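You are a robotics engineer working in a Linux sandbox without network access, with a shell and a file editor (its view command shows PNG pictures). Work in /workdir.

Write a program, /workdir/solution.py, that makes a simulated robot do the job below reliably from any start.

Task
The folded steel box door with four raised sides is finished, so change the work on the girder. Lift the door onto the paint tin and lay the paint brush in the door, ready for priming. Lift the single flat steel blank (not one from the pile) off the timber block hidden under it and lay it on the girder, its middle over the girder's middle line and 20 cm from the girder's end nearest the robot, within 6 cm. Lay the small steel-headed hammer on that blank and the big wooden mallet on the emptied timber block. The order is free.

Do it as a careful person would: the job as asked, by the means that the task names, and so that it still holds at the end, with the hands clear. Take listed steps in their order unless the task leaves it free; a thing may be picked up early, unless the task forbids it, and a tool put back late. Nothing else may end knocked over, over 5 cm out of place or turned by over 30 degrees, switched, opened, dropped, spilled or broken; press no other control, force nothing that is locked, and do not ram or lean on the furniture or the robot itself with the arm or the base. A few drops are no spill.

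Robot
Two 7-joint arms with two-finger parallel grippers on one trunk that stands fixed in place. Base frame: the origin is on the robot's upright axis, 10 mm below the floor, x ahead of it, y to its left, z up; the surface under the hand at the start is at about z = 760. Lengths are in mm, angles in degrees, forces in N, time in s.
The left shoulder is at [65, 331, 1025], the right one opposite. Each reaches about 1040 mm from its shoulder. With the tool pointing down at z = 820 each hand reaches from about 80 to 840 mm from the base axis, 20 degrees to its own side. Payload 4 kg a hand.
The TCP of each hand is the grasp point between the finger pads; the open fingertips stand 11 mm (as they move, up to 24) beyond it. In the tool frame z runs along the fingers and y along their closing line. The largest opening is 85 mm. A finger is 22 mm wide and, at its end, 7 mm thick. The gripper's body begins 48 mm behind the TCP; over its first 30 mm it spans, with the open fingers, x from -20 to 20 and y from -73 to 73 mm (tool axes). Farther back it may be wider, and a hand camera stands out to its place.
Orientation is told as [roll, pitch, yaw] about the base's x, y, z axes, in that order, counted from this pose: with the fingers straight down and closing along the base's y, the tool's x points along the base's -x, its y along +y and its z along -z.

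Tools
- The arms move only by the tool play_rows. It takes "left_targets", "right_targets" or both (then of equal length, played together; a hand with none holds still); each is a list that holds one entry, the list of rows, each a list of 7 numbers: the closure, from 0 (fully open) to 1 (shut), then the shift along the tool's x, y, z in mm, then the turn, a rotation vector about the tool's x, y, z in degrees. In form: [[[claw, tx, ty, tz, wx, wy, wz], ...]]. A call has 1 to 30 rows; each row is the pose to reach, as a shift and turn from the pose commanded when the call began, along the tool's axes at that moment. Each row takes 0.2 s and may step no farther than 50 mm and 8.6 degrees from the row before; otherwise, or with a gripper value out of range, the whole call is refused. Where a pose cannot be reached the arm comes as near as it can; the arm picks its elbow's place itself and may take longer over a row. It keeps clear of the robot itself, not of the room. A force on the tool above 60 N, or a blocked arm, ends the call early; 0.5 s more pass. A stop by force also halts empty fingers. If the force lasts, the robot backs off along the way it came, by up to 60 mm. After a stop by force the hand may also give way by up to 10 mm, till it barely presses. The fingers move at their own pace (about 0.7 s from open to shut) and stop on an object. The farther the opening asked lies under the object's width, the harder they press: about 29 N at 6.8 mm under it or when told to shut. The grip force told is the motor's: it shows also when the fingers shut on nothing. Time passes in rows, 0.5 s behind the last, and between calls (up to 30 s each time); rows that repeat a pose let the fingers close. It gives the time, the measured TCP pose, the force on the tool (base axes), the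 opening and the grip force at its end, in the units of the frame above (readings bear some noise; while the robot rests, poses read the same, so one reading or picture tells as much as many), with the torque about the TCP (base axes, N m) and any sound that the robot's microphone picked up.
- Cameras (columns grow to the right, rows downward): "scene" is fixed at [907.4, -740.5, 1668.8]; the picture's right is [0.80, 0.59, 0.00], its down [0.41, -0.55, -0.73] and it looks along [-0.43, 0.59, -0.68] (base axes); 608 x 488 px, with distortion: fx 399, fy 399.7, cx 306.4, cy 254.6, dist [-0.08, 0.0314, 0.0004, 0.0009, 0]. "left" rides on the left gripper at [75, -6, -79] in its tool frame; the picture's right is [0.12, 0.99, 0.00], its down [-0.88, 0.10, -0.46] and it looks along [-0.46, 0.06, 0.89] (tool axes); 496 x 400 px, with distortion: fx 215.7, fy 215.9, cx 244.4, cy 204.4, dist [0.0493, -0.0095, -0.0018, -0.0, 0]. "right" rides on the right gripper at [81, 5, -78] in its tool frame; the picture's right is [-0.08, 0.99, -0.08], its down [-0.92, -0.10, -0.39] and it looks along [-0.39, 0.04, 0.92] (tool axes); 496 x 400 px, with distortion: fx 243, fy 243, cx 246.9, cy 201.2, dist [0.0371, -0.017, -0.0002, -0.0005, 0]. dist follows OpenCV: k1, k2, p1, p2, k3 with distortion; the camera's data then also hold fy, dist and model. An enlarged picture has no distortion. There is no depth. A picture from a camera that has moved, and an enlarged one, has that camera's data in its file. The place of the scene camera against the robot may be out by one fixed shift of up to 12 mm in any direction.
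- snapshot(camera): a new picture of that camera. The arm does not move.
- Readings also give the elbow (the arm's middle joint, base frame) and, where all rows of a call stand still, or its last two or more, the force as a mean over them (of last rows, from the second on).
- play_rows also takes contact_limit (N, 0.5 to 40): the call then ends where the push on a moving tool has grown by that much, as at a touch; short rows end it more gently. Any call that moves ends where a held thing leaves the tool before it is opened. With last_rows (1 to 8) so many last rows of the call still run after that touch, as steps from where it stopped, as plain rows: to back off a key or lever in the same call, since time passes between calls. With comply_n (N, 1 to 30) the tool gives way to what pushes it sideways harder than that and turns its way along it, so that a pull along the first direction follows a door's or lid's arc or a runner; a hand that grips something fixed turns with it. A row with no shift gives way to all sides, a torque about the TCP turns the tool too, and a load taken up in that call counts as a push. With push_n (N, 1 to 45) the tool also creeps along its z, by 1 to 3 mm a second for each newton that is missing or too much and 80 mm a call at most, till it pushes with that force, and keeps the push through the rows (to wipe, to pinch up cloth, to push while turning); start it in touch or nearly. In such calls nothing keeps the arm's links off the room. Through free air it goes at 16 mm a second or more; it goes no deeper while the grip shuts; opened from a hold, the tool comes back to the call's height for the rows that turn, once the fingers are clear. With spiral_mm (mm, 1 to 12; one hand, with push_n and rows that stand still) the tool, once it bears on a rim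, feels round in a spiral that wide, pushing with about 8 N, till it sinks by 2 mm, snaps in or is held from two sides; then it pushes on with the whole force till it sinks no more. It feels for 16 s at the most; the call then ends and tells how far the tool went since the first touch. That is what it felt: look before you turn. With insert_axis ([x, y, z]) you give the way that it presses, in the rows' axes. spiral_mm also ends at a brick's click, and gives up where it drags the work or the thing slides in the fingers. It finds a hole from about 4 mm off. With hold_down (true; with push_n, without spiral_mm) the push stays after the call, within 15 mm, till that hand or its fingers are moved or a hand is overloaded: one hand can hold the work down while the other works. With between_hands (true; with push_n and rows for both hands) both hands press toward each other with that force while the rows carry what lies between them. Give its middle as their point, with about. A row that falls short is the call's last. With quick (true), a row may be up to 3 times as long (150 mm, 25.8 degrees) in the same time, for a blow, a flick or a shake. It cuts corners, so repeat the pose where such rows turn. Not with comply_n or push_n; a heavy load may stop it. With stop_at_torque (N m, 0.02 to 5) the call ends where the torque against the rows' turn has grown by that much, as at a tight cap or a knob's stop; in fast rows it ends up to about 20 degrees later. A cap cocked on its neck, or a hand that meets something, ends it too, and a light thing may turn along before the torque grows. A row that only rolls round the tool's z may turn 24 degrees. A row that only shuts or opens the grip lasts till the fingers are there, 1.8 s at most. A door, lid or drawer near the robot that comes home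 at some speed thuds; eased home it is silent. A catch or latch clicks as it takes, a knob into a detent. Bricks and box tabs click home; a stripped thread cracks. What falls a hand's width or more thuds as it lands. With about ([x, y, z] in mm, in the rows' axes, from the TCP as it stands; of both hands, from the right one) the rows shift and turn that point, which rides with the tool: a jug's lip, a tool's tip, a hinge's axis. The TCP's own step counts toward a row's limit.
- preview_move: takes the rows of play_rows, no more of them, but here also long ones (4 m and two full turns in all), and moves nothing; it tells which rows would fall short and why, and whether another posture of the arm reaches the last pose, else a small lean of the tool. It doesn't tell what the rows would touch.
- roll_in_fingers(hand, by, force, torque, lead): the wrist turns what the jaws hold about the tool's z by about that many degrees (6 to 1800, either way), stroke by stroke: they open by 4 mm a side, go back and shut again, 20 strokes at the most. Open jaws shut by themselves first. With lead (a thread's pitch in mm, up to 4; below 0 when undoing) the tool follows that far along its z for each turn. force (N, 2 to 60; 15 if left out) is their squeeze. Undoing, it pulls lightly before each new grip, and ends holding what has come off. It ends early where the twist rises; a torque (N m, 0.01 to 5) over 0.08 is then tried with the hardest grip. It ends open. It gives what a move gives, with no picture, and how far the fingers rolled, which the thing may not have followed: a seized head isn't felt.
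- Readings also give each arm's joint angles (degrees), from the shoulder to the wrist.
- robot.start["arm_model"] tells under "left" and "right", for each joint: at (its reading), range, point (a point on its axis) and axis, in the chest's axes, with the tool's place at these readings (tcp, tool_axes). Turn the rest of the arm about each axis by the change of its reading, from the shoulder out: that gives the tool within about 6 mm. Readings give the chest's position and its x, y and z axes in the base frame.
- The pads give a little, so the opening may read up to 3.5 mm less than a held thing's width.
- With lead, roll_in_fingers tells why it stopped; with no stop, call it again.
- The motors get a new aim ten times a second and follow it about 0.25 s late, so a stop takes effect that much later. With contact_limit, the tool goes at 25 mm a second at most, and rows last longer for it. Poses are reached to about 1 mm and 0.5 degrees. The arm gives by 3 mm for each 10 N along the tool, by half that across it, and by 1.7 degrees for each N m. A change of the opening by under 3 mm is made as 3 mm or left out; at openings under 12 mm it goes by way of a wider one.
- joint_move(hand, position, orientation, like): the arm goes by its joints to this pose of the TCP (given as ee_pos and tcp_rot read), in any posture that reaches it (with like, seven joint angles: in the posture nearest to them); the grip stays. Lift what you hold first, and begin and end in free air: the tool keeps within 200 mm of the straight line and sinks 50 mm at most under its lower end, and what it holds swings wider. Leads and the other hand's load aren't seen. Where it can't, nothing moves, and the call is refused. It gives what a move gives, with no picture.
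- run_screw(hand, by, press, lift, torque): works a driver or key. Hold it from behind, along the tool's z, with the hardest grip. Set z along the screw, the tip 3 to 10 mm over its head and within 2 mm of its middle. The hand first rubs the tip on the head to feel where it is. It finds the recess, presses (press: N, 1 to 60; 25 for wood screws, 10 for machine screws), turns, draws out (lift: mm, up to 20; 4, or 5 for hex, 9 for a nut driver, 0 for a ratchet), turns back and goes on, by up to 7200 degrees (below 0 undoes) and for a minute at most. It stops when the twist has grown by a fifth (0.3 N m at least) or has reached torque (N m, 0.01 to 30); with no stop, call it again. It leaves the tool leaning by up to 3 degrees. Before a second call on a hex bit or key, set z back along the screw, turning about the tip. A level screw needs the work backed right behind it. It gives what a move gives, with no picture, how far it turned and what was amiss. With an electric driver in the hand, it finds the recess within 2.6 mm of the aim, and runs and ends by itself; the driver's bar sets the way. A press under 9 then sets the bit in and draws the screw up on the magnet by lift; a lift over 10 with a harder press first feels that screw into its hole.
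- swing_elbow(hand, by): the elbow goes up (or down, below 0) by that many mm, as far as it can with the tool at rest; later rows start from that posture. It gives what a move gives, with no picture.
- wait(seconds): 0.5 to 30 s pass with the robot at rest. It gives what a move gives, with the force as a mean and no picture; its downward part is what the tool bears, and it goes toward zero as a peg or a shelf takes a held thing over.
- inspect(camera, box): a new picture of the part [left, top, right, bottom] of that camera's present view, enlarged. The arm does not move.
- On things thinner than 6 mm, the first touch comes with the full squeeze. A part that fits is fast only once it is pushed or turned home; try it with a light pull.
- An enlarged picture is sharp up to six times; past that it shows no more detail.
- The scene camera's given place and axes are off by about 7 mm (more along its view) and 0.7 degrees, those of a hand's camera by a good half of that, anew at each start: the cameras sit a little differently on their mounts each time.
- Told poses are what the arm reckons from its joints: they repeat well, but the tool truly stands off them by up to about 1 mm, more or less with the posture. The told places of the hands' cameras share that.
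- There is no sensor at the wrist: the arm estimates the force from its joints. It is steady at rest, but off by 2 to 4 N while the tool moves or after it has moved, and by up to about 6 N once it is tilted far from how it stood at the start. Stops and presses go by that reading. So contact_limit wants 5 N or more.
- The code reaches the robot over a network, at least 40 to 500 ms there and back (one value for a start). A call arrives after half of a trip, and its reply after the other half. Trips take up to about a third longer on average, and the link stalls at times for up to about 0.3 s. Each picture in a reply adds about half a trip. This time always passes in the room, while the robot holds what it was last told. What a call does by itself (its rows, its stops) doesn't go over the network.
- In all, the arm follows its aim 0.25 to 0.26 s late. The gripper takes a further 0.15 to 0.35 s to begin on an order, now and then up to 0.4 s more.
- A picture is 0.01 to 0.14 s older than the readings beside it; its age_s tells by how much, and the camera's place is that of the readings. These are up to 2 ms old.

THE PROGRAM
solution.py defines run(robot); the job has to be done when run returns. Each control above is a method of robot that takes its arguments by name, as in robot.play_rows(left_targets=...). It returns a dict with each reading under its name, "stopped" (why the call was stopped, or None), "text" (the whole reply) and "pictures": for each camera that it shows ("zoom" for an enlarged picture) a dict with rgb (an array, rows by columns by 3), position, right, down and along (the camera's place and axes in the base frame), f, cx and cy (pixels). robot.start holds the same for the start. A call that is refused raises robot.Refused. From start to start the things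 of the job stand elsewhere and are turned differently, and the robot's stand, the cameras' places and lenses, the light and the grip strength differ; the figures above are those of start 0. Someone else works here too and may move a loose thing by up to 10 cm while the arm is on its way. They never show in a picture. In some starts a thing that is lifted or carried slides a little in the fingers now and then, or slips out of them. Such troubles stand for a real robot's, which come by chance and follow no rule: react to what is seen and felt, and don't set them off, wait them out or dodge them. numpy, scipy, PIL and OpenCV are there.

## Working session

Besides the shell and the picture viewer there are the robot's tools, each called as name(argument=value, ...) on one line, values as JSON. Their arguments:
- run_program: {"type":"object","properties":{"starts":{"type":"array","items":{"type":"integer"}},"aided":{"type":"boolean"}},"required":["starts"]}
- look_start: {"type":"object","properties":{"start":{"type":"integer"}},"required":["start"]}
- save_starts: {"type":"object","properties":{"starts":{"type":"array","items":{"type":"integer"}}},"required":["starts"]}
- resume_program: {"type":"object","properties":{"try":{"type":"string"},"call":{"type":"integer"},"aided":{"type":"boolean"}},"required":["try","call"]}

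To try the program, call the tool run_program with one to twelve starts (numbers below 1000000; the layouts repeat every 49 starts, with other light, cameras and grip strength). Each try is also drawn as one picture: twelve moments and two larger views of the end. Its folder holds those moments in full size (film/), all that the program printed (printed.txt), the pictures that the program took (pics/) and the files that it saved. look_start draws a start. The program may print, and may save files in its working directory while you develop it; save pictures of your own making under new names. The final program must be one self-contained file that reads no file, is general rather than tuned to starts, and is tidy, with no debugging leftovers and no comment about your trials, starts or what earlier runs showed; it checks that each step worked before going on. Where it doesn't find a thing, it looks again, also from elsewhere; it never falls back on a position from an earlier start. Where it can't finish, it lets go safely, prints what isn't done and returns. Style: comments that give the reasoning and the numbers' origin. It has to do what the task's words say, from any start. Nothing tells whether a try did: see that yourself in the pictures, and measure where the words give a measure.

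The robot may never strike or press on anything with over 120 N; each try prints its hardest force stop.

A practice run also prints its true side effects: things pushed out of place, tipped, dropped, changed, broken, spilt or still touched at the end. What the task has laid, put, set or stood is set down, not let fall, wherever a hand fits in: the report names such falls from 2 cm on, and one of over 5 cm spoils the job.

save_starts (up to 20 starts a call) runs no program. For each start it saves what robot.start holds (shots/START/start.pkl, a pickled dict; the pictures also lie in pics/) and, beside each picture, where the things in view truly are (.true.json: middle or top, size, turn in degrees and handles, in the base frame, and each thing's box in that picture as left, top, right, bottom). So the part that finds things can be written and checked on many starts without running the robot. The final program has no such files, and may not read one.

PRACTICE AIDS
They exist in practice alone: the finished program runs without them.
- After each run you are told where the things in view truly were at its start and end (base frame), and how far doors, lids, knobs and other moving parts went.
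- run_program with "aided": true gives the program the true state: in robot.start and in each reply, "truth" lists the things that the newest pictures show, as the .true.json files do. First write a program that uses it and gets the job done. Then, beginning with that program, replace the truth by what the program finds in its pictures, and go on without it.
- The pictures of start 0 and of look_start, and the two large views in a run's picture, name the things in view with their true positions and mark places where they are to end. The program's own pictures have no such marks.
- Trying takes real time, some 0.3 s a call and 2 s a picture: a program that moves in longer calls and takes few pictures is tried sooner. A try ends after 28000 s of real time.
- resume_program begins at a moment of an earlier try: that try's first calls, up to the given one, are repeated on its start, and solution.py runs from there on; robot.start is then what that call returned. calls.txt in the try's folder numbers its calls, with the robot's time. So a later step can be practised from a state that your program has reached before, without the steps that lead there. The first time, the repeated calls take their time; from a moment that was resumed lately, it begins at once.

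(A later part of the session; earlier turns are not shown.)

```bash
cd /workdir && cat src/p1_base.py src/p4_arms.py
```

```text
"""Change the work on the girder: door onto the paint tin, brush into the door, blank onto the
girder, hammer onto the blank, mallet onto the timber block.

Door and blank weigh about 10 N each and can only be taken by a rim, 14 cm or more from their
middle. That lever prises a single gripper open, so both are carried with two hands. The tools are
carried with one. Everything is found by matching outlines in the hand cameras' pictures, every
grip is chosen by checking reach and clearance along the whole way, and every step ends with a look.

Units: mm, degrees, N. Poses are 4 x 4 matrices in the base frame. A thing's own frame lies under its
middle, on the surface that bears it, with x along its length (toward the head of a tool).
"""
import itertools
from collections import namedtuple

import cv2
import numpy as np
from scipy.optimize import least_squares
from scipy.spatial.transform import Rotation

HANDS = ("left", "right")
SIDE = {"left": 1, "right": -1}
OTHER = {"left": "right", "right": "left"}
X, Y, Z = np.eye(3)

# ---------------------------------------------------------------- the things, as measured
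DOOR = (169.0, 138.5)          # half length and half width of the door's floor
RIM = 46.0                     # height of its sides
FLAP = 58.0                    # a side with its hem, still flat on the blank
CHAMFER = 27.0                 # cut off each outer corner of such a flap
GIRDER_WIDTH = 133.0
BLOCK = (115.0, 60.0)          # half length and half width of the timber block
TRESTLE = 177.0                # girder and block are equally high
TIN_RADIUS, TIN_HEIGHT = 75.0, 158.0
MALLET_HEAD = 125.0            # from the mallet's middle to the axis of its head
MALLET_RADIUS = 42.0           # of that head
BLANK_FROM_END = 200.0         # asked for by the task, within 60 mm

# Tools. half_widths: (x, half width, height of that outline) from tail to head. grip: where the
# fingers take it, as near the centre of mass as the head allows. opening: the fingers' gap on the way there, 17 mm
# a side or more. balls: (x, y, z, radius) covering it.
Tool = namedtuple("Tool", "half_widths grip opening mass_at balls")
TOOLS = {
    "brush": Tool(
        half_widths=[(-110, 4, 9), (-104, 11, 9), (-90, 15, 9), (-70, 14, 9), (-35, 11, 9), (-22, 12, 9),
                     (-5, 20, 10), (15, 24, 12), (53, 25, 12), (110, 25, 10)],
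        grip=32, opening=85, mass_at=20,
        balls=[(x, 0, 9, 16) for x in (-95, -65, -35)] + [(x, y, 9, 15) for x in (5, 35, 65, 97) for y in (-12, 12)]),
    "hammer": Tool(
        half_widths=[(-137, 10, 11), (-125, 12.5, 11), (-40, 13, 11), (40, 12, 12), (100, 8.5, 12), (112, 8.5, 13),
                     (113, 41, 13), (136, 41, 13)],
        grip=22, opening=70, mass_at=22,
        balls=[(x, 0, 12, 14) for x in range(-125, 126, 25)] + [(124, y, 13, 15) for y in (-30, 30)]),
    "mallet": Tool(
        half_widths=[(-182, 7, 15), (-172, 13, 16), (-140, 14, 18), (0, 12, 30), (83, 10, 38), (84, 70, 42),
                     (125, 73, 42), (166, 70, 42), (167, 11, 45), (178, 11, 45)],
        grip=62, opening=70, mass_at=100,
        balls=[(x, 0, 30 + 0.088 * x, 16) for x in range(-165, 80, 30)] + [(MALLET_HEAD, y, 42, 46) for y in (-40, 0, 40)]),
}


def blank_outline():
    """The cross-shaped outline of the flat blank, as a closed polygon."""
    a, b = DOOR
    corner = [(a + FLAP, b - CHAMFER), (a + FLAP - CHAMFER, b), (a, b), (a, b + FLAP - CHAMFER), (a - CHAMFER, b + FLAP)]
    half = corner + [(-x, y) for x, y in corner[::-1]]
    return np.array(half + [(-x, -y) for x, y in half])


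class Setback(Exception):
    """A step did not go as planned; the message says what was seen or felt."""

    def __init__(self, message, moved=None, hindered=False):
        super().__init__(message)
        self.moved = moved            # the thing that seems to have been moved, if any
        self.hindered = hindered      # whether an arm could not go the way it was to


# ---------------------------------------------------------------- poses
def shift(x=0.0, y=0.0, z=0.0):
    """Pure translations; the arguments may be arrays."""
    offset = np.stack(np.broadcast_arrays(x, y, z), -1)
    T = np.tile(np.eye(4), offset.shape[:-1] + (1, 1))
    T[..., :3, 3] = offset
    return T


def spin(axis, degrees):
    """Pure rotations about a unit axis; the angle may be an array."""
    angle = np.radians(np.asarray(degrees, float))[..., None, None]
    K = np.zeros((4, 4))
    K[:3, :3] = np.cross(np.eye(3), axis)
    return np.eye(4) + np.sin(angle) * K + (1 - np.cos(angle)) * (K @ K)


def lying(x, y, z, yaw):
    return shift(x, y, z) @ spin(Z, yaw)


def yaw_of(T):
    return np.degrees(np.arctan2(T[..., 1, 0], T[..., 0, 0]))


def wrapped(degrees):
    return (degrees + 180) % 360 - 180


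def carried(T, points):
    """Points (n, 3) given in the frames T (..., 4, 4), as (..., n, 3) in the base frame."""
    return np.asarray(points, float) @ np.swapaxes(T[..., :3, :3], -1, -2) + T[..., None, :3, 3]


def seen_from(T, other):
    return np.linalg.inv(T) @ other


def between(A, B, share):
    """The pose that lies this share of the straight way from A to B."""
    turn = Rotation.from_matrix(A[:3, :3].T @ B[:3, :3]).as_rotvec()
    T = shift(*(A[:3, 3] + share * (B[:3, 3] - A[:3, 3])))
    T[:3, :3] = A[:3, :3] @ Rotation.from_rotvec(share * turn).as_matrix()
    return T


def distance(A, B):
    """How far apart two poses are, as (mm, degrees)."""
    turn = Rotation.from_matrix(A[:3, :3].T @ B[:3, :3]).magnitude()
    return np.linalg.norm(A[:3, 3] - B[:3, 3]), np.degrees(turn)


DOWN = np.diag([-1.0, 1.0, -1.0, 1.0])     # the tool at roll = pitch = yaw = 0


def pointing(yaw, lean, roll=0):
    """The tool pointing down, its tip swung toward the heading `yaw` by `lean`.

    Without roll it closes across that heading, with its camera ahead: the middle of the last joint's range."""
    return spin(Z, yaw) @ spin(Y, -np.asarray(lean)) @ DOWN @ spin(Z, 180.0 + np.asarray(roll))


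def combinations(*choices):
    """Every combination of the given values, as one array for each argument."""
    return [grid.ravel() for grid in np.meshgrid(*choices, indexing="ij")]


def inside(polygon, points):
    """Signed distance of points (..., 2) from a polygon's outline, positive within."""
    a, edge = polygon, np.roll(polygon, -1, 0) - polygon
    to = points[..., None, :] - a
    along = np.clip((to * edge).sum(-1) / (edge * edge).sum(-1), 0, 1)
    gap = np.linalg.norm(to - along[..., None] * edge, axis=-1).min(-1)
    straddles = (to[..., 1] < 0) != (to[..., 1] < edge[:, 1])
    ahead = (to[..., 0] * edge[:, 1] - to[..., 1] * edge[:, 0]) * edge[:, 1] < 0
    return np.where((straddles & ahead).sum(-1) % 2, gap, -gap)


# ---------------------------------------------------------------- obstacles
# An upright prism: a rectangle of half sizes `half` about the origin of `frame`, grown by `radius`,
# between the heights `low` and `high` of that frame.
Solid = namedtuple("Solid", "frame half radius low high")

# The robot's mast and the two arm bases, each with 20 mm to spare since the arm halts short of them.
OWN_BODY = [Solid(shift(), (0, 0), 50, 0, 1800)] + [Solid(shift(60, y), (0, 0), 70, 0, 1090) for y in (330, -330)]


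def solids_of(name, T):
    """The prisms that cover a thing at the pose T."""
    a, b = DOOR
    if name == "door":
        return ([Solid(T @ shift(0, s * b), (a, 1), 0, 0, RIM) for s in (1, -1)]
                + [Solid(T @ shift(s * a), (1, b), 0, 0, RIM) for s in (1, -1)])
    if name == "door floor":
        return [Solid(T, DOOR, 0, 0, 1)]
    if name == "blank":
        return [Solid(T, (a + FLAP - 12, b - 12), 12, 0, 1), Solid(T, (a - 12, b + FLAP - 12), 12, 0, 1)]
    if name == "girder":      # its frame lies under its near end
        return [Solid(T @ shift(800), (800, GIRDER_WIDTH / 2), 0, 0, TRESTLE)]
    if name == "block":
        return [Solid(T, BLOCK, 0, 0, TRESTLE)]
    if name == "tin":         # 6 mm more for its bail
        return [Solid(T, (0, 0), TIN_RADIUS + 6, 0, TIN_HEIGHT)]
    if name == "mallet":
        return [Solid(T @ shift(MALLET_HEAD), (42, 72), 0, 0, 84), Solid(T @ shift(-45), (120, 0), 14, 0, 48)]
    if name == "hammer":
        return [Solid(T @ shift(124), (0, 30), 13, 0, 26), Solid(T, (125, 0), 13, 0, 25)]
    return [Solid(T, (95, 10), 15, 0, 17)]


def clearance(points, radii, solids):
    """Least gap between balls at points (..., n, 3) and the solids, as (...)."""
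    least = np.full(points.shape[:-2], 999.0)
    for solid in solids:
        local = (points - solid.frame[:3, 3]) @ solid.frame[:3, :3]
        dx, dy = np.abs(local[..., 0]) - solid.half[0], np.abs(local[..., 1]) - solid.half[1]
        side = np.hypot(np.maximum(dx, 0), np.maximum(dy, 0)) + np.minimum(np.maximum(dx, dy), 0) - solid.radius
        over = np.maximum(local[..., 2] - solid.high, solid.low - local[..., 2])
        gap = np.hypot(np.maximum(side, 0), np.maximum(over, 0)) + np.minimum(np.maximum(side, over), 0)
        least = np.minimum(least, (gap - radii).min(-1))
    return least


def hand_balls(opening):
    """(x, y, z, radius) in the tool frame: first the two finger tips, then links, body, camera and wrist."""
    g = opening / 2
    pairs = [(0, g + 5, 11, 12), (0, g + 9, -10, 14), (0, 0.55 * g + 24, -32, 20), (0, 0.24 * g + 43, -60, 22),
             (62, 25, -160, 26)]
    middle = [(0, 0, -70, 24), (0, 0, -105, 41), (-36, 0, -111, 25), (84, 0, -102, 28), (55, 0, -118, 18),
              (0, 0, -150, 46), (0, 0, -200, 46), (0, 0, -250, 46), (0, 0, -310, 56)]
    return np.array([(x, s * y, z, r) for x, y, z, r in pairs for s in (1, -1)] + middle, float)


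def balls_clearance(T, balls, solids):
    balls = np.asarray(balls, float)
    return clearance(carried(T, balls[:, :3]), balls[:, 3], solids)


# ---------------------------------------------------------------- the arms' reach
# Link lengths from robot.start["arm_model"]. Its 12 mm side offsets are left out, since these postures only
# rank the choices and guide joint_move.
UPPER_ARM, FOREARM, WRIST_TO_TCP = 420.8, 314.4, 309.5
SHOULDER = {"left": np.array([60.0, 330.0, 1025.0]), "right": np.array([60.0, -330.0, 1025.0])}
JOINT_SIGNS = {"left": np.array([-1, 1, 1, 1, 1, 1, 1]), "right": np.array([1, 1, -1, 1, -1, 1, -1])}
JOINT_RANGES = np.array([175, 126, 175, 145, 175, 117, 175])
FOLDED, STRETCHED = 245.0, 735.0           # shoulder to wrist, with the elbow at its two stops


def arm_posture(hand, T, swivel):
    """Joint angles for the tool poses T, the elbow swung out of the upright by `swivel`.

    Also gives wrist and elbow, from the shoulder. Joint 6 is taken positive."""
    wrist = T[..., :3, 3] - WRIST_TO_TCP * T[..., :3, 2] - SHOULDER[hand]
    span = np.linalg.norm(wrist, axis=-1, keepdims=True)
    toward = wrist / span
    foot = np.clip((span ** 2 + UPPER_ARM ** 2 - FOREARM ** 2) / (2 * span), -UPPER_ARM + 1, UPPER_ARM - 1)
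    up = Z - toward * toward[..., 2:]
    up /= np.linalg.norm(up, axis=-1, keepdims=True)
    out = np.cos(np.radians(swivel)) * up + np.sin(np.radians(swivel)) * np.cross(toward, up)
    elbow = foot * toward + np.sqrt(UPPER_ARM ** 2 - foot ** 2) * out

    def angles(v):
        flat = np.hypot(v[..., 0], v[..., 1])
        return np.degrees(np.arctan2(v[..., 1], v[..., 0])), np.degrees(np.arctan2(flat, v[..., 2]))

    q1, q2 = angles(elbow)
    leans_back = (elbow[..., :2] * wrist[..., :2]).sum(-1) < 0
    q1, q2 = wrapped(q1 + 180 * leans_back), np.where(leans_back, -q2, q2)
    upper = (spin(Z, q1) @ spin(Y, q2))[..., :3, :3]
    q3, q4 = angles(((wrist - elbow)[..., None, :] @ upper)[..., 0, :])
    fore = upper @ (spin(Z, q3) @ spin(Y, q4))[..., :3, :3]
    rest = np.swapaxes(fore, -1, -2) @ T[..., :3, :3] * [-1, -1, 1]
    q5, q6 = angles(rest[..., :, 2])
    q7 = np.degrees(np.arctan2(rest[..., 2, 1], -rest[..., 2, 0]))
    return np.stack([q1, q2, q3, q4, q5, q6, q7], -1) * JOINT_SIGNS[hand], wrist, elbow


def both_wrists(joints):
    """These joint angles, and those that give the same pose with the wrist bent the other way."""
    return np.array([joints, wrapped(joints * [1, 1, 1, 1, 1, -1, 1] + [0, 0, 0, 0, 180, 0, 180])])


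def arm_room(hand, ways, swivels=(0, -30, 30), solids=()):
    """How much room the arm has left along each way (n, steps, 4, 4), and the posture to begin it in.

    Room is in mm of reach, of gap to the robot's own body or of the forearm's gap to the solids. A degree of a
    joint's range counts as 3 mm."""
    best, posture = np.full(len(ways), -np.inf), np.zeros((len(ways), 7))
    own = balls_clearance(ways, hand_balls(40)[8:], OWN_BODY).min(-1)
    others = [body for body in OWN_BODY if body.frame[1, 3] * SIDE[hand] <= 0]
    for swivel in swivels:
        q, wrist, elbow = arm_posture(hand, ways, swivel)
        span = np.linalg.norm(wrist, axis=-1)
        links = SHOULDER[hand] + np.stack([0.6 * elbow, *np.linspace(elbow, wrist, 4)[:-1]], -2)
        gap = np.minimum(clearance(links, 50, others), 2 * clearance(links[..., 1:, :], 46, solids))
        room = np.min([STRETCHED - span, span - FOLDED, 3 * (117 - q[..., 5]), gap], (0, 2))
        room = np.minimum(room, own)
        for q_way in np.unwrap(both_wrists(q), period=360, axis=2):
            turning = 3 * (175 - np.abs(q_way[..., [0, 4, 6]]).max((1, 2)))
            # An upright elbow is preferred, and a wrist whose rolling joints stay far from their stops.
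            total = np.minimum(room, turning) - 0.1 * abs(swivel) + 0.01 * turning
            better = total > best
            best[better], posture[better] = total[better], q_way[better, 0]
    return best, posture


def gap_room(ways, balls, solids):
    """The least gap to the solids along each way, on the scale of arm_room. The things' places are known to a few
    mm, so a mm of gap is worth two of reach; the balls stand about 3 mm proud of what they cover."""
    return 6 + 2 * balls_clearance(ways, balls, solids).min(-1)


def unease(room):
    """The cost of having only this much room: negligible from 50 mm on, steep below 10."""
    return 60 * np.exp(-np.maximum(room, -150) / 14)


# ---------------------------------------------------------------- moving
ABOVE_ALL = 295.0          # over the table; the highest thing is the mallet on the block, at 261
TRAVEL_HEIGHT = 380.0      # of the TCP; a level hand reaches 73 mm lower
TOUCH = 9.0                # N; the force reading wanders by up to 4 N while the tool moves


def eased(poses, step, reach):
    """Shares of each leg of a way, about `step` mm a row at most, starting and ending gently.

    A turn counts as the way of a point `reach` mm from the axis. Gives (leg, share) for each row."""
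    lengths = [max(mm, reach * np.radians(degrees), 1e-3) for mm, degrees in poses]
    ends = np.r_[0, np.cumsum(lengths)]
    rows = int(np.ceil(ends[-1] / step))
    speed = np.minimum(1, np.minimum(np.arange(1, rows + 3), np.arange(rows + 2, 0, -1)) / 3)
    gone = ends[-1] * np.cumsum(speed) / speed.sum()
    legs = np.minimum(np.searchsorted(ends, gone) - 1, len(lengths) - 1)
    return [(leg, (at - ends[leg]) / lengths[leg]) for leg, at in zip(legs, gone)]


def leg_at(way, T):
    """The number of the way's leg on which this pose lies."""
    return int(np.argmin([distance(a, T)[0] + distance(T, b)[0] - distance(a, b)[0] for a, b in zip(way, way[1:])]))


class Arms:
    """Moves the hands along absolute poses, on top of the robot's relative rows."""

    def __init__(self, robot):
        self.robot = robot
        self.readings = robot.start
        self.closure = {hand: 1 - min(self.width(hand) / 85, 1) for hand in HANDS}

    def pose(self, hand):
        T = shift(*self.readings[f"{hand}_ee_pos"])
        T[:3, :3] = Rotation.from_euler("xyz", self.readings[f"{hand}_tcp_rot"], degrees=True).as_matrix()
        return T @ DOWN

    def width(self, hand):
        return self.readings[f"{hand}_grip_width"]

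    def call(self, control, **arguments):
        try:
            self.readings = getattr(self.robot, control)(**arguments)
        except self.robot.Refused as refusal:
            raise Setback(f"{control} was refused: {refusal}", hindered=True) from None
        return self.readings["stopped"]

    def play(self, rows, **options):
        """Play one pose a row for each hand; gives why it stopped early, or None.

        Rows count from the commanded pose, which a stop or a load moves off. Counting them from the measured
        pose brings the hand back to where it is wanted."""
        count = len(next(iter(rows.values())))
        for first in range(0, count, 30):
            targets = {}
            for hand, poses in rows.items():
                steps = seen_from(self.pose(hand), np.array(poses[first:first + 30]))
                turns = Rotation.from_matrix(steps[:, :3, :3]).as_rotvec(degrees=True)
                targets[f"{hand}_targets"] = [np.c_[np.full(len(steps), self.closure[hand]), steps[:, :3, 3], turns].tolist()]
            stopped = self.call("play_rows", **targets, **options)
            if stopped:
                return stopped
        return None

    def follow(self, ways, step=40, **options):
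        """Move the hands together through their poses; gives why they stopped early, or None."""
        ways = {hand: [self.pose(hand), *way] for hand, way in ways.items()}
        legs = np.max([[distance(a, b) for a, b in zip(way, way[1:])] for way in ways.values()], 0)
        rows = eased(legs, step, 320)       # 40 mm are then 7.2 degrees, of the 8.6 that a row may turn
        return self.play({hand: [between(way[leg], way[leg + 1], share) for leg, share in rows]
                          for hand, way in ways.items()}, **options)

    def move(self, ways, step=40, **options):
        """Like follow, but it has to get there."""
        stopped = self.follow(ways, step, **options)
        self.expect({hand: way[-1] for hand, way in ways.items()}, stopped)

    def creep(self, ways):
        """Move close by things: slowly, and ending at the first touch."""
        self.move(ways, 15, contact_limit=TOUCH)

    def expect(self, poses, stopped):
        if stopped:
            raise Setback(f"the move was stopped: {stopped}", hindered=True)
        for hand, pose in poses.items():
            mm, degrees = distance(self.pose(hand), pose)
            if mm > 10 or degrees > 5:
                raise Setback(f"the {hand} hand fell short by {mm:.0f} mm and {degrees:.0f} degrees", hindered=True)

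    def bear(self, way, grips, step, **options):
        """Take a held thing through its poses, so that the hands keep their places on it."""
        rows = eased([distance(a, b) for a, b in zip(way, way[1:])], step, 320)
        poses = [between(way[leg], way[leg + 1], share) for leg, share in rows]
        return self.play({hand: [T @ grip for T in poses] for hand, grip in grips.items()}, **options)

    def set_opening(self, hands, opening):
        for hand in hands:
            self.closure[hand] = 1 - opening / 85
        self.play({hand: [self.pose(hand)] * 2 for hand in hands})

    def chain(self, hand, joints):
        """The tool's poses, and the elbow's places, for rows of joint angles."""
        model = self.robot.start["arm_model"][hand]
        T = shift(*self.robot.start["chest position"])
        for i, (at, point, axis) in enumerate(zip(model["at"], np.array(model["point"]), np.array(model["axis"]))):
            T = T @ shift(*point) @ spin(axis / np.linalg.norm(axis), joints[:, i] - at) @ shift(*-point)
            if i == 3:
                elbow = carried(T, [point])[:, 0]
        tool = shift(*model["tcp"])
        tool[:3, :3] = Rotation.from_matrix(np.transpose(model["tool_axes"])).as_matrix()
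        return T @ tool, elbow

    def joint_way(self, hand, goal, floor):
        """Closely spaced joint angles up to the goal, such that hand and elbow stay over the floor and off the mast.

        Where the straight way would dip, the arm first rears up: upper arm upright, forearm rising."""
        now, best = np.array(self.readings[f"{hand}_joint angles"]), None
        for rearing in (0, 0.35, 0.7, 1):
            stations = np.array([now, now + (goal - now) * 0.1, goal - (goal - now) * 0.1, goal])
            stations[1:3, [1, 3]] += rearing * (np.array([10, 65]) - stations[1:3, [1, 3]])
            way = np.concatenate([np.linspace(a, b, int(np.abs(b - a).max() / 3) + 2) for a, b in zip(stations, stations[1:])])
            poses, elbow = self.chain(hand, way)
            below = [Solid(shift(), (2000, 2000), 0, 0, floor)]
            gap = min(balls_clearance(poses, hand_balls(85), below + OWN_BODY[:1]).min(), elbow[:, 2].min() - 70 - floor)
            if best is None or gap > best[0] + 1:
                best = gap, way, poses
            if gap >= 0:
                break
        return best[1:]

    def hop(self, hand, way, poses):
        """One joint_move along the first part of a way; gives how many of its steps that took the arm."""
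        # Hops do not end with the wrist straight, where a pose says nothing about its joints.
        ends = [i for i in range(1, len(way)) if abs(way[i, 5]) > 15 or i == len(way) - 1]
        ends = list(itertools.takewhile(lambda i: one_hop(way[:i + 1], poses[:i + 1]), ends)) or [1]
        while True:
            pose = poses[ends[-1]]
            orientation = Rotation.from_matrix((pose @ DOWN)[:3, :3]).as_euler("xyz", degrees=True)
            try:
                stopped = self.call("joint_move", hand=hand, position=pose[:3, 3].tolist(),
                                    orientation=orientation.tolist(), like=way[ends[-1]].tolist())
            except Setback:
                ends = ends[:len(ends) // 2]
                if not ends:
                    raise
            else:
                self.expect({hand: pose}, stopped)
                return ends[-1]

    def travel(self, hand, pose, table, posture=None):
        """Go over all things to a pose in free air, ending with the wrist turned as in the given posture.

        A long joint_move may take any way round, with the elbow low. So it is given short hops along a checked way."""
        start, end = (aloft(hand, T, table + TRAVEL_HEIGHT) for T in (self.pose(hand), pose))
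        if distance(start, self.pose(hand))[0] > 25:
            self.move({hand: [start]})
        if posture is None:
            posture = arm_posture(hand, end, 0)[0]
        postures = np.concatenate([both_wrists(arm_posture(hand, end, swivel)[0]) for swivel in (0, -30, 30)])
        goal = postures[np.abs(postures - posture).sum(-1).argmin()]
        way, poses = self.joint_way(hand, np.clip(goal, -JOINT_RANGES + 3, JOINT_RANGES - 3), table + ABOVE_ALL)
        poses[-1], at = end, 0
        while at < len(way) - 1:
            at += self.hop(hand, way[at:], poses[at:])
        if distance(end, pose)[0] > 1:
            self.move({hand: [pose]})

    def rest(self, hand, table):
        """Out of the other arm's way, high on its own side."""
        pose = shift(330, 520 * SIDE[hand], table + 400) @ pointing(0, 0)
        if distance(self.pose(hand), pose)[0] > 20:
            self.travel(hand, pose, table)


def one_hop(way, poses):
    """Whether joint_move will take this way as it is. It allows 200 mm off the straight line and 50 mm of sinking, and
    while no joint turns by a right angle, it cannot mistake the posture for that with the wrist bent the other way."""
    places = poses[:, :3, 3]
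    off = np.linalg.norm(places - np.linspace(places[0], places[-1], len(places)), axis=-1)
    sinking = min(places[0, 2], places[-1, 2]) - places[:, 2].min()
    return off.max() < 110 and sinking < 20 and np.abs(way[-1] - way[0]).max() < 80


def aloft(hand, T, height):
    """The pose raised to this height, and moved toward or from the shoulder as far as keeps it well in reach."""
    T = shift(z=max(height - T[2, 3], 0)) @ T
    wrist = T[:3, 3] - WRIST_TO_TCP * T[:3, 2] - SHOULDER[hand]
    out = np.hypot(*wrist[:2])
    nearest, farthest = (np.sqrt(max(span ** 2 - wrist[2] ** 2, 0)) for span in (FOLDED + 30, STRETCHED - 25))
    return shift(*(wrist[:2] / out * (np.clip(out, nearest, farthest) - out))) @ T
```

```bash
cd /workdir && cat src/p2b_tools.py src/p3d_eyes.py
```

```text
CARRY_HEIGHT = 275.0       # over the table: 50 mm above the door's rim on the girder
# How far a tool may hang below that. The mallet's head always dips; the hammer's handle does if it slides in the grip.
DROOP = {"brush": 0, "hammer": 70, "mallet": 50}
# Where else a tool can be held, if no hand fits at its best place: the brush's neck, or farther from the mallet's head.
SPARE_GRIPS = {"brush": (-38,), "hammer": (), "mallet": (42,)}


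def tool_grips(name):
    """Grips across the tool, leaning along it, with the camera on either side; and what each costs."""
    tool, thick = TOOLS[name], name == "mallet"
    # Only the mallet's handle lies high enough for a hand that leans sideways.
    place, lean, sideways, roll = combinations((tool.grip, *SPARE_GRIPS[name]), np.arange(-45, 46, 11.25),
                                               (0, -14, 14) if thick else (0,), (0, 180))
    along, *section = np.transpose(tool.half_widths)
    half_width, handle = (np.interp(place, along, values) for values in section)
    height = np.maximum(handle + 3, 2.5 + tip_below_tcp(lean, 2 * half_width))
    # The pads cross the handle below the TCP, so a leaning hand stands back by as much.
    back = np.minimum(height - handle, 15) * np.tan(np.radians(lean))
    grips = shift(place - back, 0, height) @ spin(X, sideways) @ pointing(0, lean, roll)
    # The finger tips go down to 2.5 mm over the surface; the rest of the hand has to keep well off it.
    balls = hand_balls(tool.opening)
    usable = balls_clearance(grips, balls[4:], [Solid(shift(), (400, 400), 0, -50, 0)]) > 8
    cost = 0.1 * np.abs(lean) + 0.5 * np.abs(sideways) + 20 * (place != tool.grip)
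    if thick:
        # Its head is too thick for the fingers, so it is held off balance and tips until the handle meets the hand:
        # by 41 degrees on the camera's side, by 54 on the other. A hand that leans that way lessens the tipping.
        tipping = np.where(roll, 41, 54) - lean
        usable &= (tipping < 55) & (balls_clearance(grips, balls, solids_of(name, shift())[:1]) > 0)
        cost += 0.15 * tipping
    return grips[usable], cost[usable]


def landing(name, goal):
    """The last poses before the goal, as they would be if the tool did not tip in the fingers.

    Lowered straight down, the tipped mallet would jam on its head. So the hand goes the way that lets the head roll."""
    if name != "mallet":
        return shift(z=[LANDING]) @ goal
    lever, tipping = MALLET_HEAD - TOOLS[name].grip, np.radians([55, 40, 25, 10])
    ahead = MALLET_RADIUS * tipping + lever * (1 - np.cos(tipping))
    return shift(*goal[:2, :1] * ahead, lever * np.sin(tipping)) @ goal


def plan_tool(name, things, goals, goal_cost, failed):
    """The best one-handed carry of a tool to one of the goals. One that reaches under a sheet is first drawn out."""
    start, tool = things[name], TOOLS[name]
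    solids = obstacles(things, name)
    high = things["girder"][2, 3] + CARRY_HEIGHT + DROOP[name]
    balls = hand_balls(tool.opening)

    def raised(T, height):
        T = T.copy()
        T[..., 2, 3] = np.maximum(T[..., 2, 3], height)
        return T

    def column(T):
        """Poses from T up to the carrying height, along a new axis."""
        return np.stack([raised(T, height) for height in np.linspace(T[..., 2, 3].min(), high, 8)], -3)

    def hand_room(hand, poses):
        return np.minimum(arm_room(hand, poses, (0,))[0], gap_room(poses, balls, solids))

    def way_out(T, grip):
        """The empty hand's way: out along the fingers, then straight up."""
        clear = T @ grip @ shift(z=-55)
        return np.concatenate([(T @ grip)[..., None, :, :], column(clear)], -3)

    draws = np.array([0, 40, -40, 80, -80, 130, -130, 180, -180, 240, -240])
    drawn = start @ shift(draws, 0, 10)
    lifts = np.concatenate([start @ shift(draws[:, None] * [0.33, 0.67], 0, 10), column(drawn)], 1)
    lift_room = gap_room(lifts, tool.balls, solids + OWN_BODY)
    # A tool that starts close beside something can do no better than not to come closer.
    lift_room = np.where(lift_room >= gap_room(lifts[0, :1], tool.balls, solids) - 1, np.maximum(lift_room, 25), lift_room)

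    options = []
    for hand in HANDS:
        for grip, grip_cost in zip(*tool_grips(name)):
            grip_cost += shunned(hand, grip, failed)
            pick = np.minimum(hand_room(hand, way_out(start, grip)[None]), np.minimum(lift_room, hand_room(hand, lifts @ grip)))
            pick_cost = unease(pick) + 0.05 * np.abs(draws) + grip_cost
            d = pick_cost.argmin()
            place = arm_room(hand, np.stack([goals @ grip, raised(goals, high) @ grip], 1), (0,))[0]
            place_cost = unease(place) + goal_cost
            options += [(pick_cost[d] + place_cost[g], hand, grip, grip_cost, d, g) for g in np.argsort(place_cost)[:12]]

    best = None
    for at_least, hand, grip, grip_cost, d, g in sorted(options, key=lambda option: option[0])[:120]:
        if best is not None and at_least > best.cost:
            break
        # Across with the hand on a straight line, while the tool turns about it one way round or the other.
        down = landing(name, goals[g])
        a, b = lifts[d, -1] @ shift(tool.grip), raised(down[0], high) @ shift(tool.grip)
        short_turn = wrapped(yaw_of(b) - yaw_of(a))
        for turn in (short_turn, short_turn - 360 * np.sign(short_turn)):
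            share = np.linspace(0, 1, 13)[1:]
            x, y = (a[:2, 3] + share[:, None] * (b[:2, 3] - a[:2, 3])).T
            across = lying(x, y, high, yaw_of(a) + share * turn) @ shift(-tool.grip)
            approach, retreat = way_out(start, grip)[::-1], way_out(goals[g], grip)
            way = np.array([start, start @ shift(z=10), drawn[d], lifts[d, -1], *across, *down, goals[g]])
            in_air = np.concatenate([across, column(down[0])[::-1]])
            poses = np.concatenate([approach, lifts[d] @ grip, in_air @ grip, retreat])
            reach, posture = arm_room(hand, poses[None], solids=solids)
            # What the tool is laid on is no obstacle, so the last of the way is judged 20 mm higher.
            poses[-len(retreat):, 2, 3] += 20
            room = min(reach[0], gap_room(poses, balls, solids), lift_room[d], gap_room(in_air, tool.balls, solids + OWN_BODY))
            cost = 2 * unease(room) + goal_cost[g] + 0.05 * abs(draws[d]) + grip_cost + 0.015 * abs(turn)
            if best is None or cost < best.cost:
                hold = Hold(grip, [*approach[[0, -2, -1]]], [*seen_from(goals[g], retreat[[1, -1]])], posture[0])
                best = Carry(cost, room, {hand: hold}, way, goals[g])
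    return best


def tool_outline(name):
    """The tool's outline as a polygon of (x, y, height)."""
    side = np.array(TOOLS[name].half_widths, float)
    return np.concatenate([side, side[::-1] * [1, -1, 1]])


def margin_within(name, poses, polygon):
    """How far the tool's outline keeps inside the polygon, for poses in the polygon's frame."""
    return inside(polygon, carried(poses, tool_outline(name))[..., :2]).min(-1)


def rectangle(half):
    return np.array([(1, 1), (-1, 1), (-1, -1), (1, -1)]) * np.array(half)


def brush_goals(things):
    """Flat on the door's floor, clear of its sides. The hand comes down over the tin, so as not to tip the door."""
    x, y, yaw = combinations((-40, 0, 40), (-40, 0, 40), np.arange(0, 360, 15.0))
    poses = lying(x, y, 1, yaw)
    goals = things["door"] @ poses
    on_tin = things["door"][2, 3] < things["girder"][2, 3] + (TRESTLE + TIN_HEIGHT) / 2
    middle = things["tin" if on_tin else "door"][:2, 3]
    off = np.linalg.norm((goals @ shift(TOOLS["brush"].grip))[:, :2, 3] - middle, axis=-1)
    fits = margin_within("brush", poses, rectangle(DOOR)) > 25
    return goals[fits], (0.001 * (x ** 2 + y ** 2) + 0.02 * np.maximum(off - 50, 0) ** 2)[fits]


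def hammer_goals(things):
    """Wholly on the blank, with its weight over the girder so that the sheet cannot tip."""
    x, y, yaw = combinations(np.arange(110, 261, 30.0), (-25, 0, 25), np.arange(0, 360, 15.0))
    goals = things["girder"] @ lying(x, y, TRESTLE + 1, yaw) @ shift(-TOOLS["hammer"].mass_at)
    poses = seen_from(things["blank"], goals)
    fits = margin_within("hammer", poses, blank_outline()) > 20
    return goals[fits], (0.001 * (poses[:, :2, 3] ** 2).sum(-1) + 0.004 * y ** 2)[fits]


# On the block the mallet's handle dips 4.5 degrees more than on the table, to meet the block's far edge.
MALLET_DIP = shift(MALLET_HEAD, 0, MALLET_RADIUS) @ spin(Y, -4.5) @ shift(-MALLET_HEAD, 0, -MALLET_RADIUS)


def mallet_goals(things):
    """Along the block, the head 50 mm from its middle: weight and handle bear on it, and the head has room to roll."""
    end, askew = combinations((0, 180), (-8, 0, 8))
    under_head = things["block"] @ spin(Z, end) @ lying(50, 0, TRESTLE, askew)
    return under_head @ shift(-MALLET_HEAD) @ MALLET_DIP, 0.3 * np.abs(askew)


TOOL_GOALS = {"brush": brush_goals, "hammer": hammer_goals, "mallet": mallet_goals}


def parking_goals(name, edge, *arrangements):
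    """Free places on the table between the arms, out from under the sheets in each of these arrangements.

    `edge` tells how near to the robot the table is known to reach, along the girder from its end."""
    girder, tool = arrangements[0]["girder"], TOOLS[name]
    x, y, yaw = combinations(edge + np.arange(0, 241, 30.0), np.arange(-450, 451, 30.0), np.arange(0, 360, 30.0))
    poses = lying(x, y, 0, yaw) @ shift(-tool.grip)
    goals = girder @ poses[carried(poses, tool_outline(name) * [1, 0, 1])[..., 0].min(-1) > edge - 1]
    shadows = [solid._replace(low=-300) for things in arrangements for solid in obstacles(things, name)]
    room = np.minimum(gap_room(goals[:, None], tool.balls, shadows), balls_clearance(goals, [(tool.grip, 0, 30, 60)], shadows))
    # Best midway between the arms; the mallet goes on to the left, so it may stay on that side.
    aside = (goals @ shift(tool.grip))[:, 1, 3] - (200 if name == "mallet" else 0)
    cost = 2 * unease(room - 10) + 0.0002 * aside ** 2
    best = np.argsort(cost)[:60]
    return goals[best], cost[best]


# ---------------------------------------------------------------- keeping track of the things
# The fit from which a sighting is believed: between that of the thing itself and that of its best look-alike,
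# such as an outline slid along its own long edges.
SURE = {"door": 0.6, "blank": 0.65, "girder": 0.42, "block": 0.55, "tin": 0.38,
        "brush": 0.6, "hammer": 0.57, "mallet": 0.6, "laid mallet": 0.48}
# Each thing's top: its outline, and its height in the thing's frame.
TOPS = {"door": (rectangle(DOOR), 1), "blank": (blank_outline(), 1), "block": (rectangle(BLOCK), TRESTLE),
        "girder": (rectangle((800, GIRDER_WIDTH / 2)) + (800, 0), TRESTLE),
        "tin": (spin(Z, np.arange(0, 360, 15))[:, :2, 0] * TIN_RADIUS, TIN_HEIGHT)}
NEARBY = 380.0             # half a sheet, and more than the 100 mm by which someone may move a thing


def weight_of(name, T):
    """The frame under the thing's centre of mass."""
    return T @ shift(TOOLS[name].mass_at) if name in TOOLS else T


def bearing(things, name, T, support):
    """How far inside the support's top the weight of a thing at T bears; below 0 if it does not lie on it."""
    outline, height = TOPS[support]
    place = seen_from(things[support], weight_of(name, T))[:3, 3]
    return inside(outline, place[:2]) if abs(place[2] - height) < 8 else -np.inf


def apart(name, A, B):
    """How far two poses of a thing differ: along it, across it, and in turn as the way of a point 150 mm out."""
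    change, period = seen_from(A, B), LOOKS[name][1]
    return np.abs([*change[:2, 3], 150 * np.radians(wrapped(yaw_of(change) * 360 / period) * period / 360)])


class Eyes:
    """Knows where each thing was last seen or is expected, and which of these places are in doubt."""

    def __init__(self, arms):
        self.arms, self.table, self.mounts = arms, NOMINAL_TABLE, None
        self.things, self.doubtful = {}, set()

    def view(self, hand, reply=None):
        reply = reply or self.arms.robot.snapshot(camera=hand)
        view = View(reply["pictures"][hand], hand, self.arms.pose(hand), self.arms.width(hand))
        if self.mounts:
            view.camera = view.told @ self.mounts[hand]
        return view

    def view_from(self, hand, pose):
        self.arms.rest(OTHER[hand], self.table)
        self.arms.travel(hand, pose, self.table)
        return self.view(hand)

    def survey(self, askew=0):
        return [self.view_from(hand, looking((x, y, self.table + height), span, yaw + askew, lean, roll))
                for hand, views in SURVEY.items() for (x, y, height), span, yaw, lean, roll in views]

    def look_round(self):
        """Calibrate the cameras, and find the table and all things for the first time."""
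        views = [self.view(hand, self.arms.robot.start) for hand in HANDS] + self.survey()
        self.table, self.mounts = calibrate(views)
        # Higher things first, since they hide lower ones, and the hammer after its look-alike, the mallet.
        for name in ("door", "blank", "tin", "brush", "mallet", "hammer"):
            height = TRESTLE if name in ("door", "blank") else 0
            self.accept(name, *self.search(name, views, WORK_AREA, height)[0])
            # Girder and block are hidden yet. Until they are seen, these guesses serve to keep clear of them.
            if name == "door":
                self.things["girder"] = self.things[name] @ shift(-DOOR[0], 0, -TRESTLE)
            if name == "blank":
                self.things["block"] = self.things[name] @ shift(z=-TRESTLE)
        self.doubtful |= {"girder", "block"}

    def accept(self, name, margin, pose):
        if LOOKS[name][1] == 180 and abs(yaw_of(pose)) > 90:      # x away from the robot
            pose = pose @ spin(Z, 180)
        self.things[name] = pose
        (self.doubtful.discard if margin > 0 else self.doubtful.add)(name)

    def setting(self, name, views, level, held=None):
        """How a thing looks at this level, and the views with the masks of where nothing hides it."""
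        look = "laid mallet" if name == "mallet" and level > self.table + 100 else name
        solids = obstacles({**self.things, **(held or {})}, name)
        return look, views, [view.unhidden(solids, level + LOOKS[look][0]) for view in views]

    def search(self, name, views, area, height):
        """Poses of the thing at this height over the table, each with its margin over SURE; the best first."""
        setting = self.setting(name, views, self.table + height)
        found = [fitted(*setting, T) for T in likely_poses(*setting, area, self.table + height, 8)]
        return [(s.fit - SURE[setting[0]], s.pose) for s in sorted(found, key=lambda s: -s.fit)]

    def search_all_tops(self, name, views, area):
        """The best pose of the thing on the table or on anything else that can bear it."""
        things = self.things
        supports = {"door": ("tin", "girder"), "blank": ("girder", "block")}.get(name, TOPS if name in TOOLS else ())
        # On the table a blank is one from the pile.
        found = [] if name == "blank" else self.search(name, views, area, 0)
        for height in {TRESTLE if things[s][2, 3] + TOPS[s][1] > self.table + 168 else TIN_HEIGHT for s in supports}:
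            found += [(margin, T) for margin, T in self.search(name, views, area, height)
                      if max(bearing(things, name, T, s) for s in supports) > -25]
        if name == "girder":      # it is not moved, and runs where it ran
            found = [(margin, T) for margin, T in found if apart(name, things[name], T)[1:].max() < 60]
        return max(found, key=lambda pair: pair[0], default=(-1, things[name]))

    def where_expected(self, name, views, held=None):
        """The sighting of the thing close by its known pose, and that sighting's margin over SURE."""
        T = self.things[name]
        setting = self.setting(name, views, T[2, 3], held)
        sighting = fitted(*setting, T)
        return sighting, sighting.fit - SURE[setting[0]]

    def look_at(self, name):
        """Look at the thing's place from two sides, and from up to two more until it is clearly seen there or nearby."""
        target, views = (self.things[name] @ shift(z=LOOKS[name][0]))[:3, 3], []
        while len(views) < 4:
            views.append(self.view_from(*fresh_view(target, self.table, obstacles(self.things, name),
                                                    [view.camera[:3, 3] for view in views], self.arms.pose)))
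            if len(views) > 1:
                sighting, margin = self.where_expected(name, views)
                best = margin, sighting.pose
                if margin < 0.1 and not (name == "girder" and margin > 0):
                    nearby = self.search_all_tops(name, views, (target[:2] - NEARBY, target[:2] + NEARBY))
                    best = max(best, nearby, key=lambda pair: pair[0])
                if best[0] > 0:
                    self.accept(name, *best)
                    return True
        return False

    def settle(self, name):
        """Find the thing anew if its place is in doubt: first round that place, then everywhere."""
        if name in self.doubtful and not self.look_at(name):
            last_seen = self.things[name]
            self.accept(name, *self.search_all_tops(name, self.survey(askew=8), WORK_AREA))
            if name in self.doubtful and not self.look_at(name):
                self.things[name] = last_seen
                raise Setback(f"the {name} was not found")

    def has_moved(self, name, hands, tolerance=7.0, held=None):
        """Whether these hands, from where they are, see that the thing is no longer at its known pose.

        `held` gives the present pose of what they hold, since that hides part of the view."""
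        T, views = self.things[name], [self.view(hand) for hand in hands]
        sighting, margin = self.where_expected(name, views, held)
        if sighting.share < 0.3:
            return False
        if sighting.in_sight < 0.8 * SURE[name] or (apart(name, T, sighting.pose) * [0.6, 1, 0.6]).max() > tolerance:
            return True
        # A handle pushed along itself still lies on its old edges, so a tool must not fit better elsewhere.
        if name in TOOLS:
            better, other = self.search(name, views, (T[:2, 3] - NEARBY, T[:2, 3] + NEARBY), T[2, 3] - self.table)[0]
            return better > margin + 0.05 and apart(name, T, other).max() > 15
        return False
```

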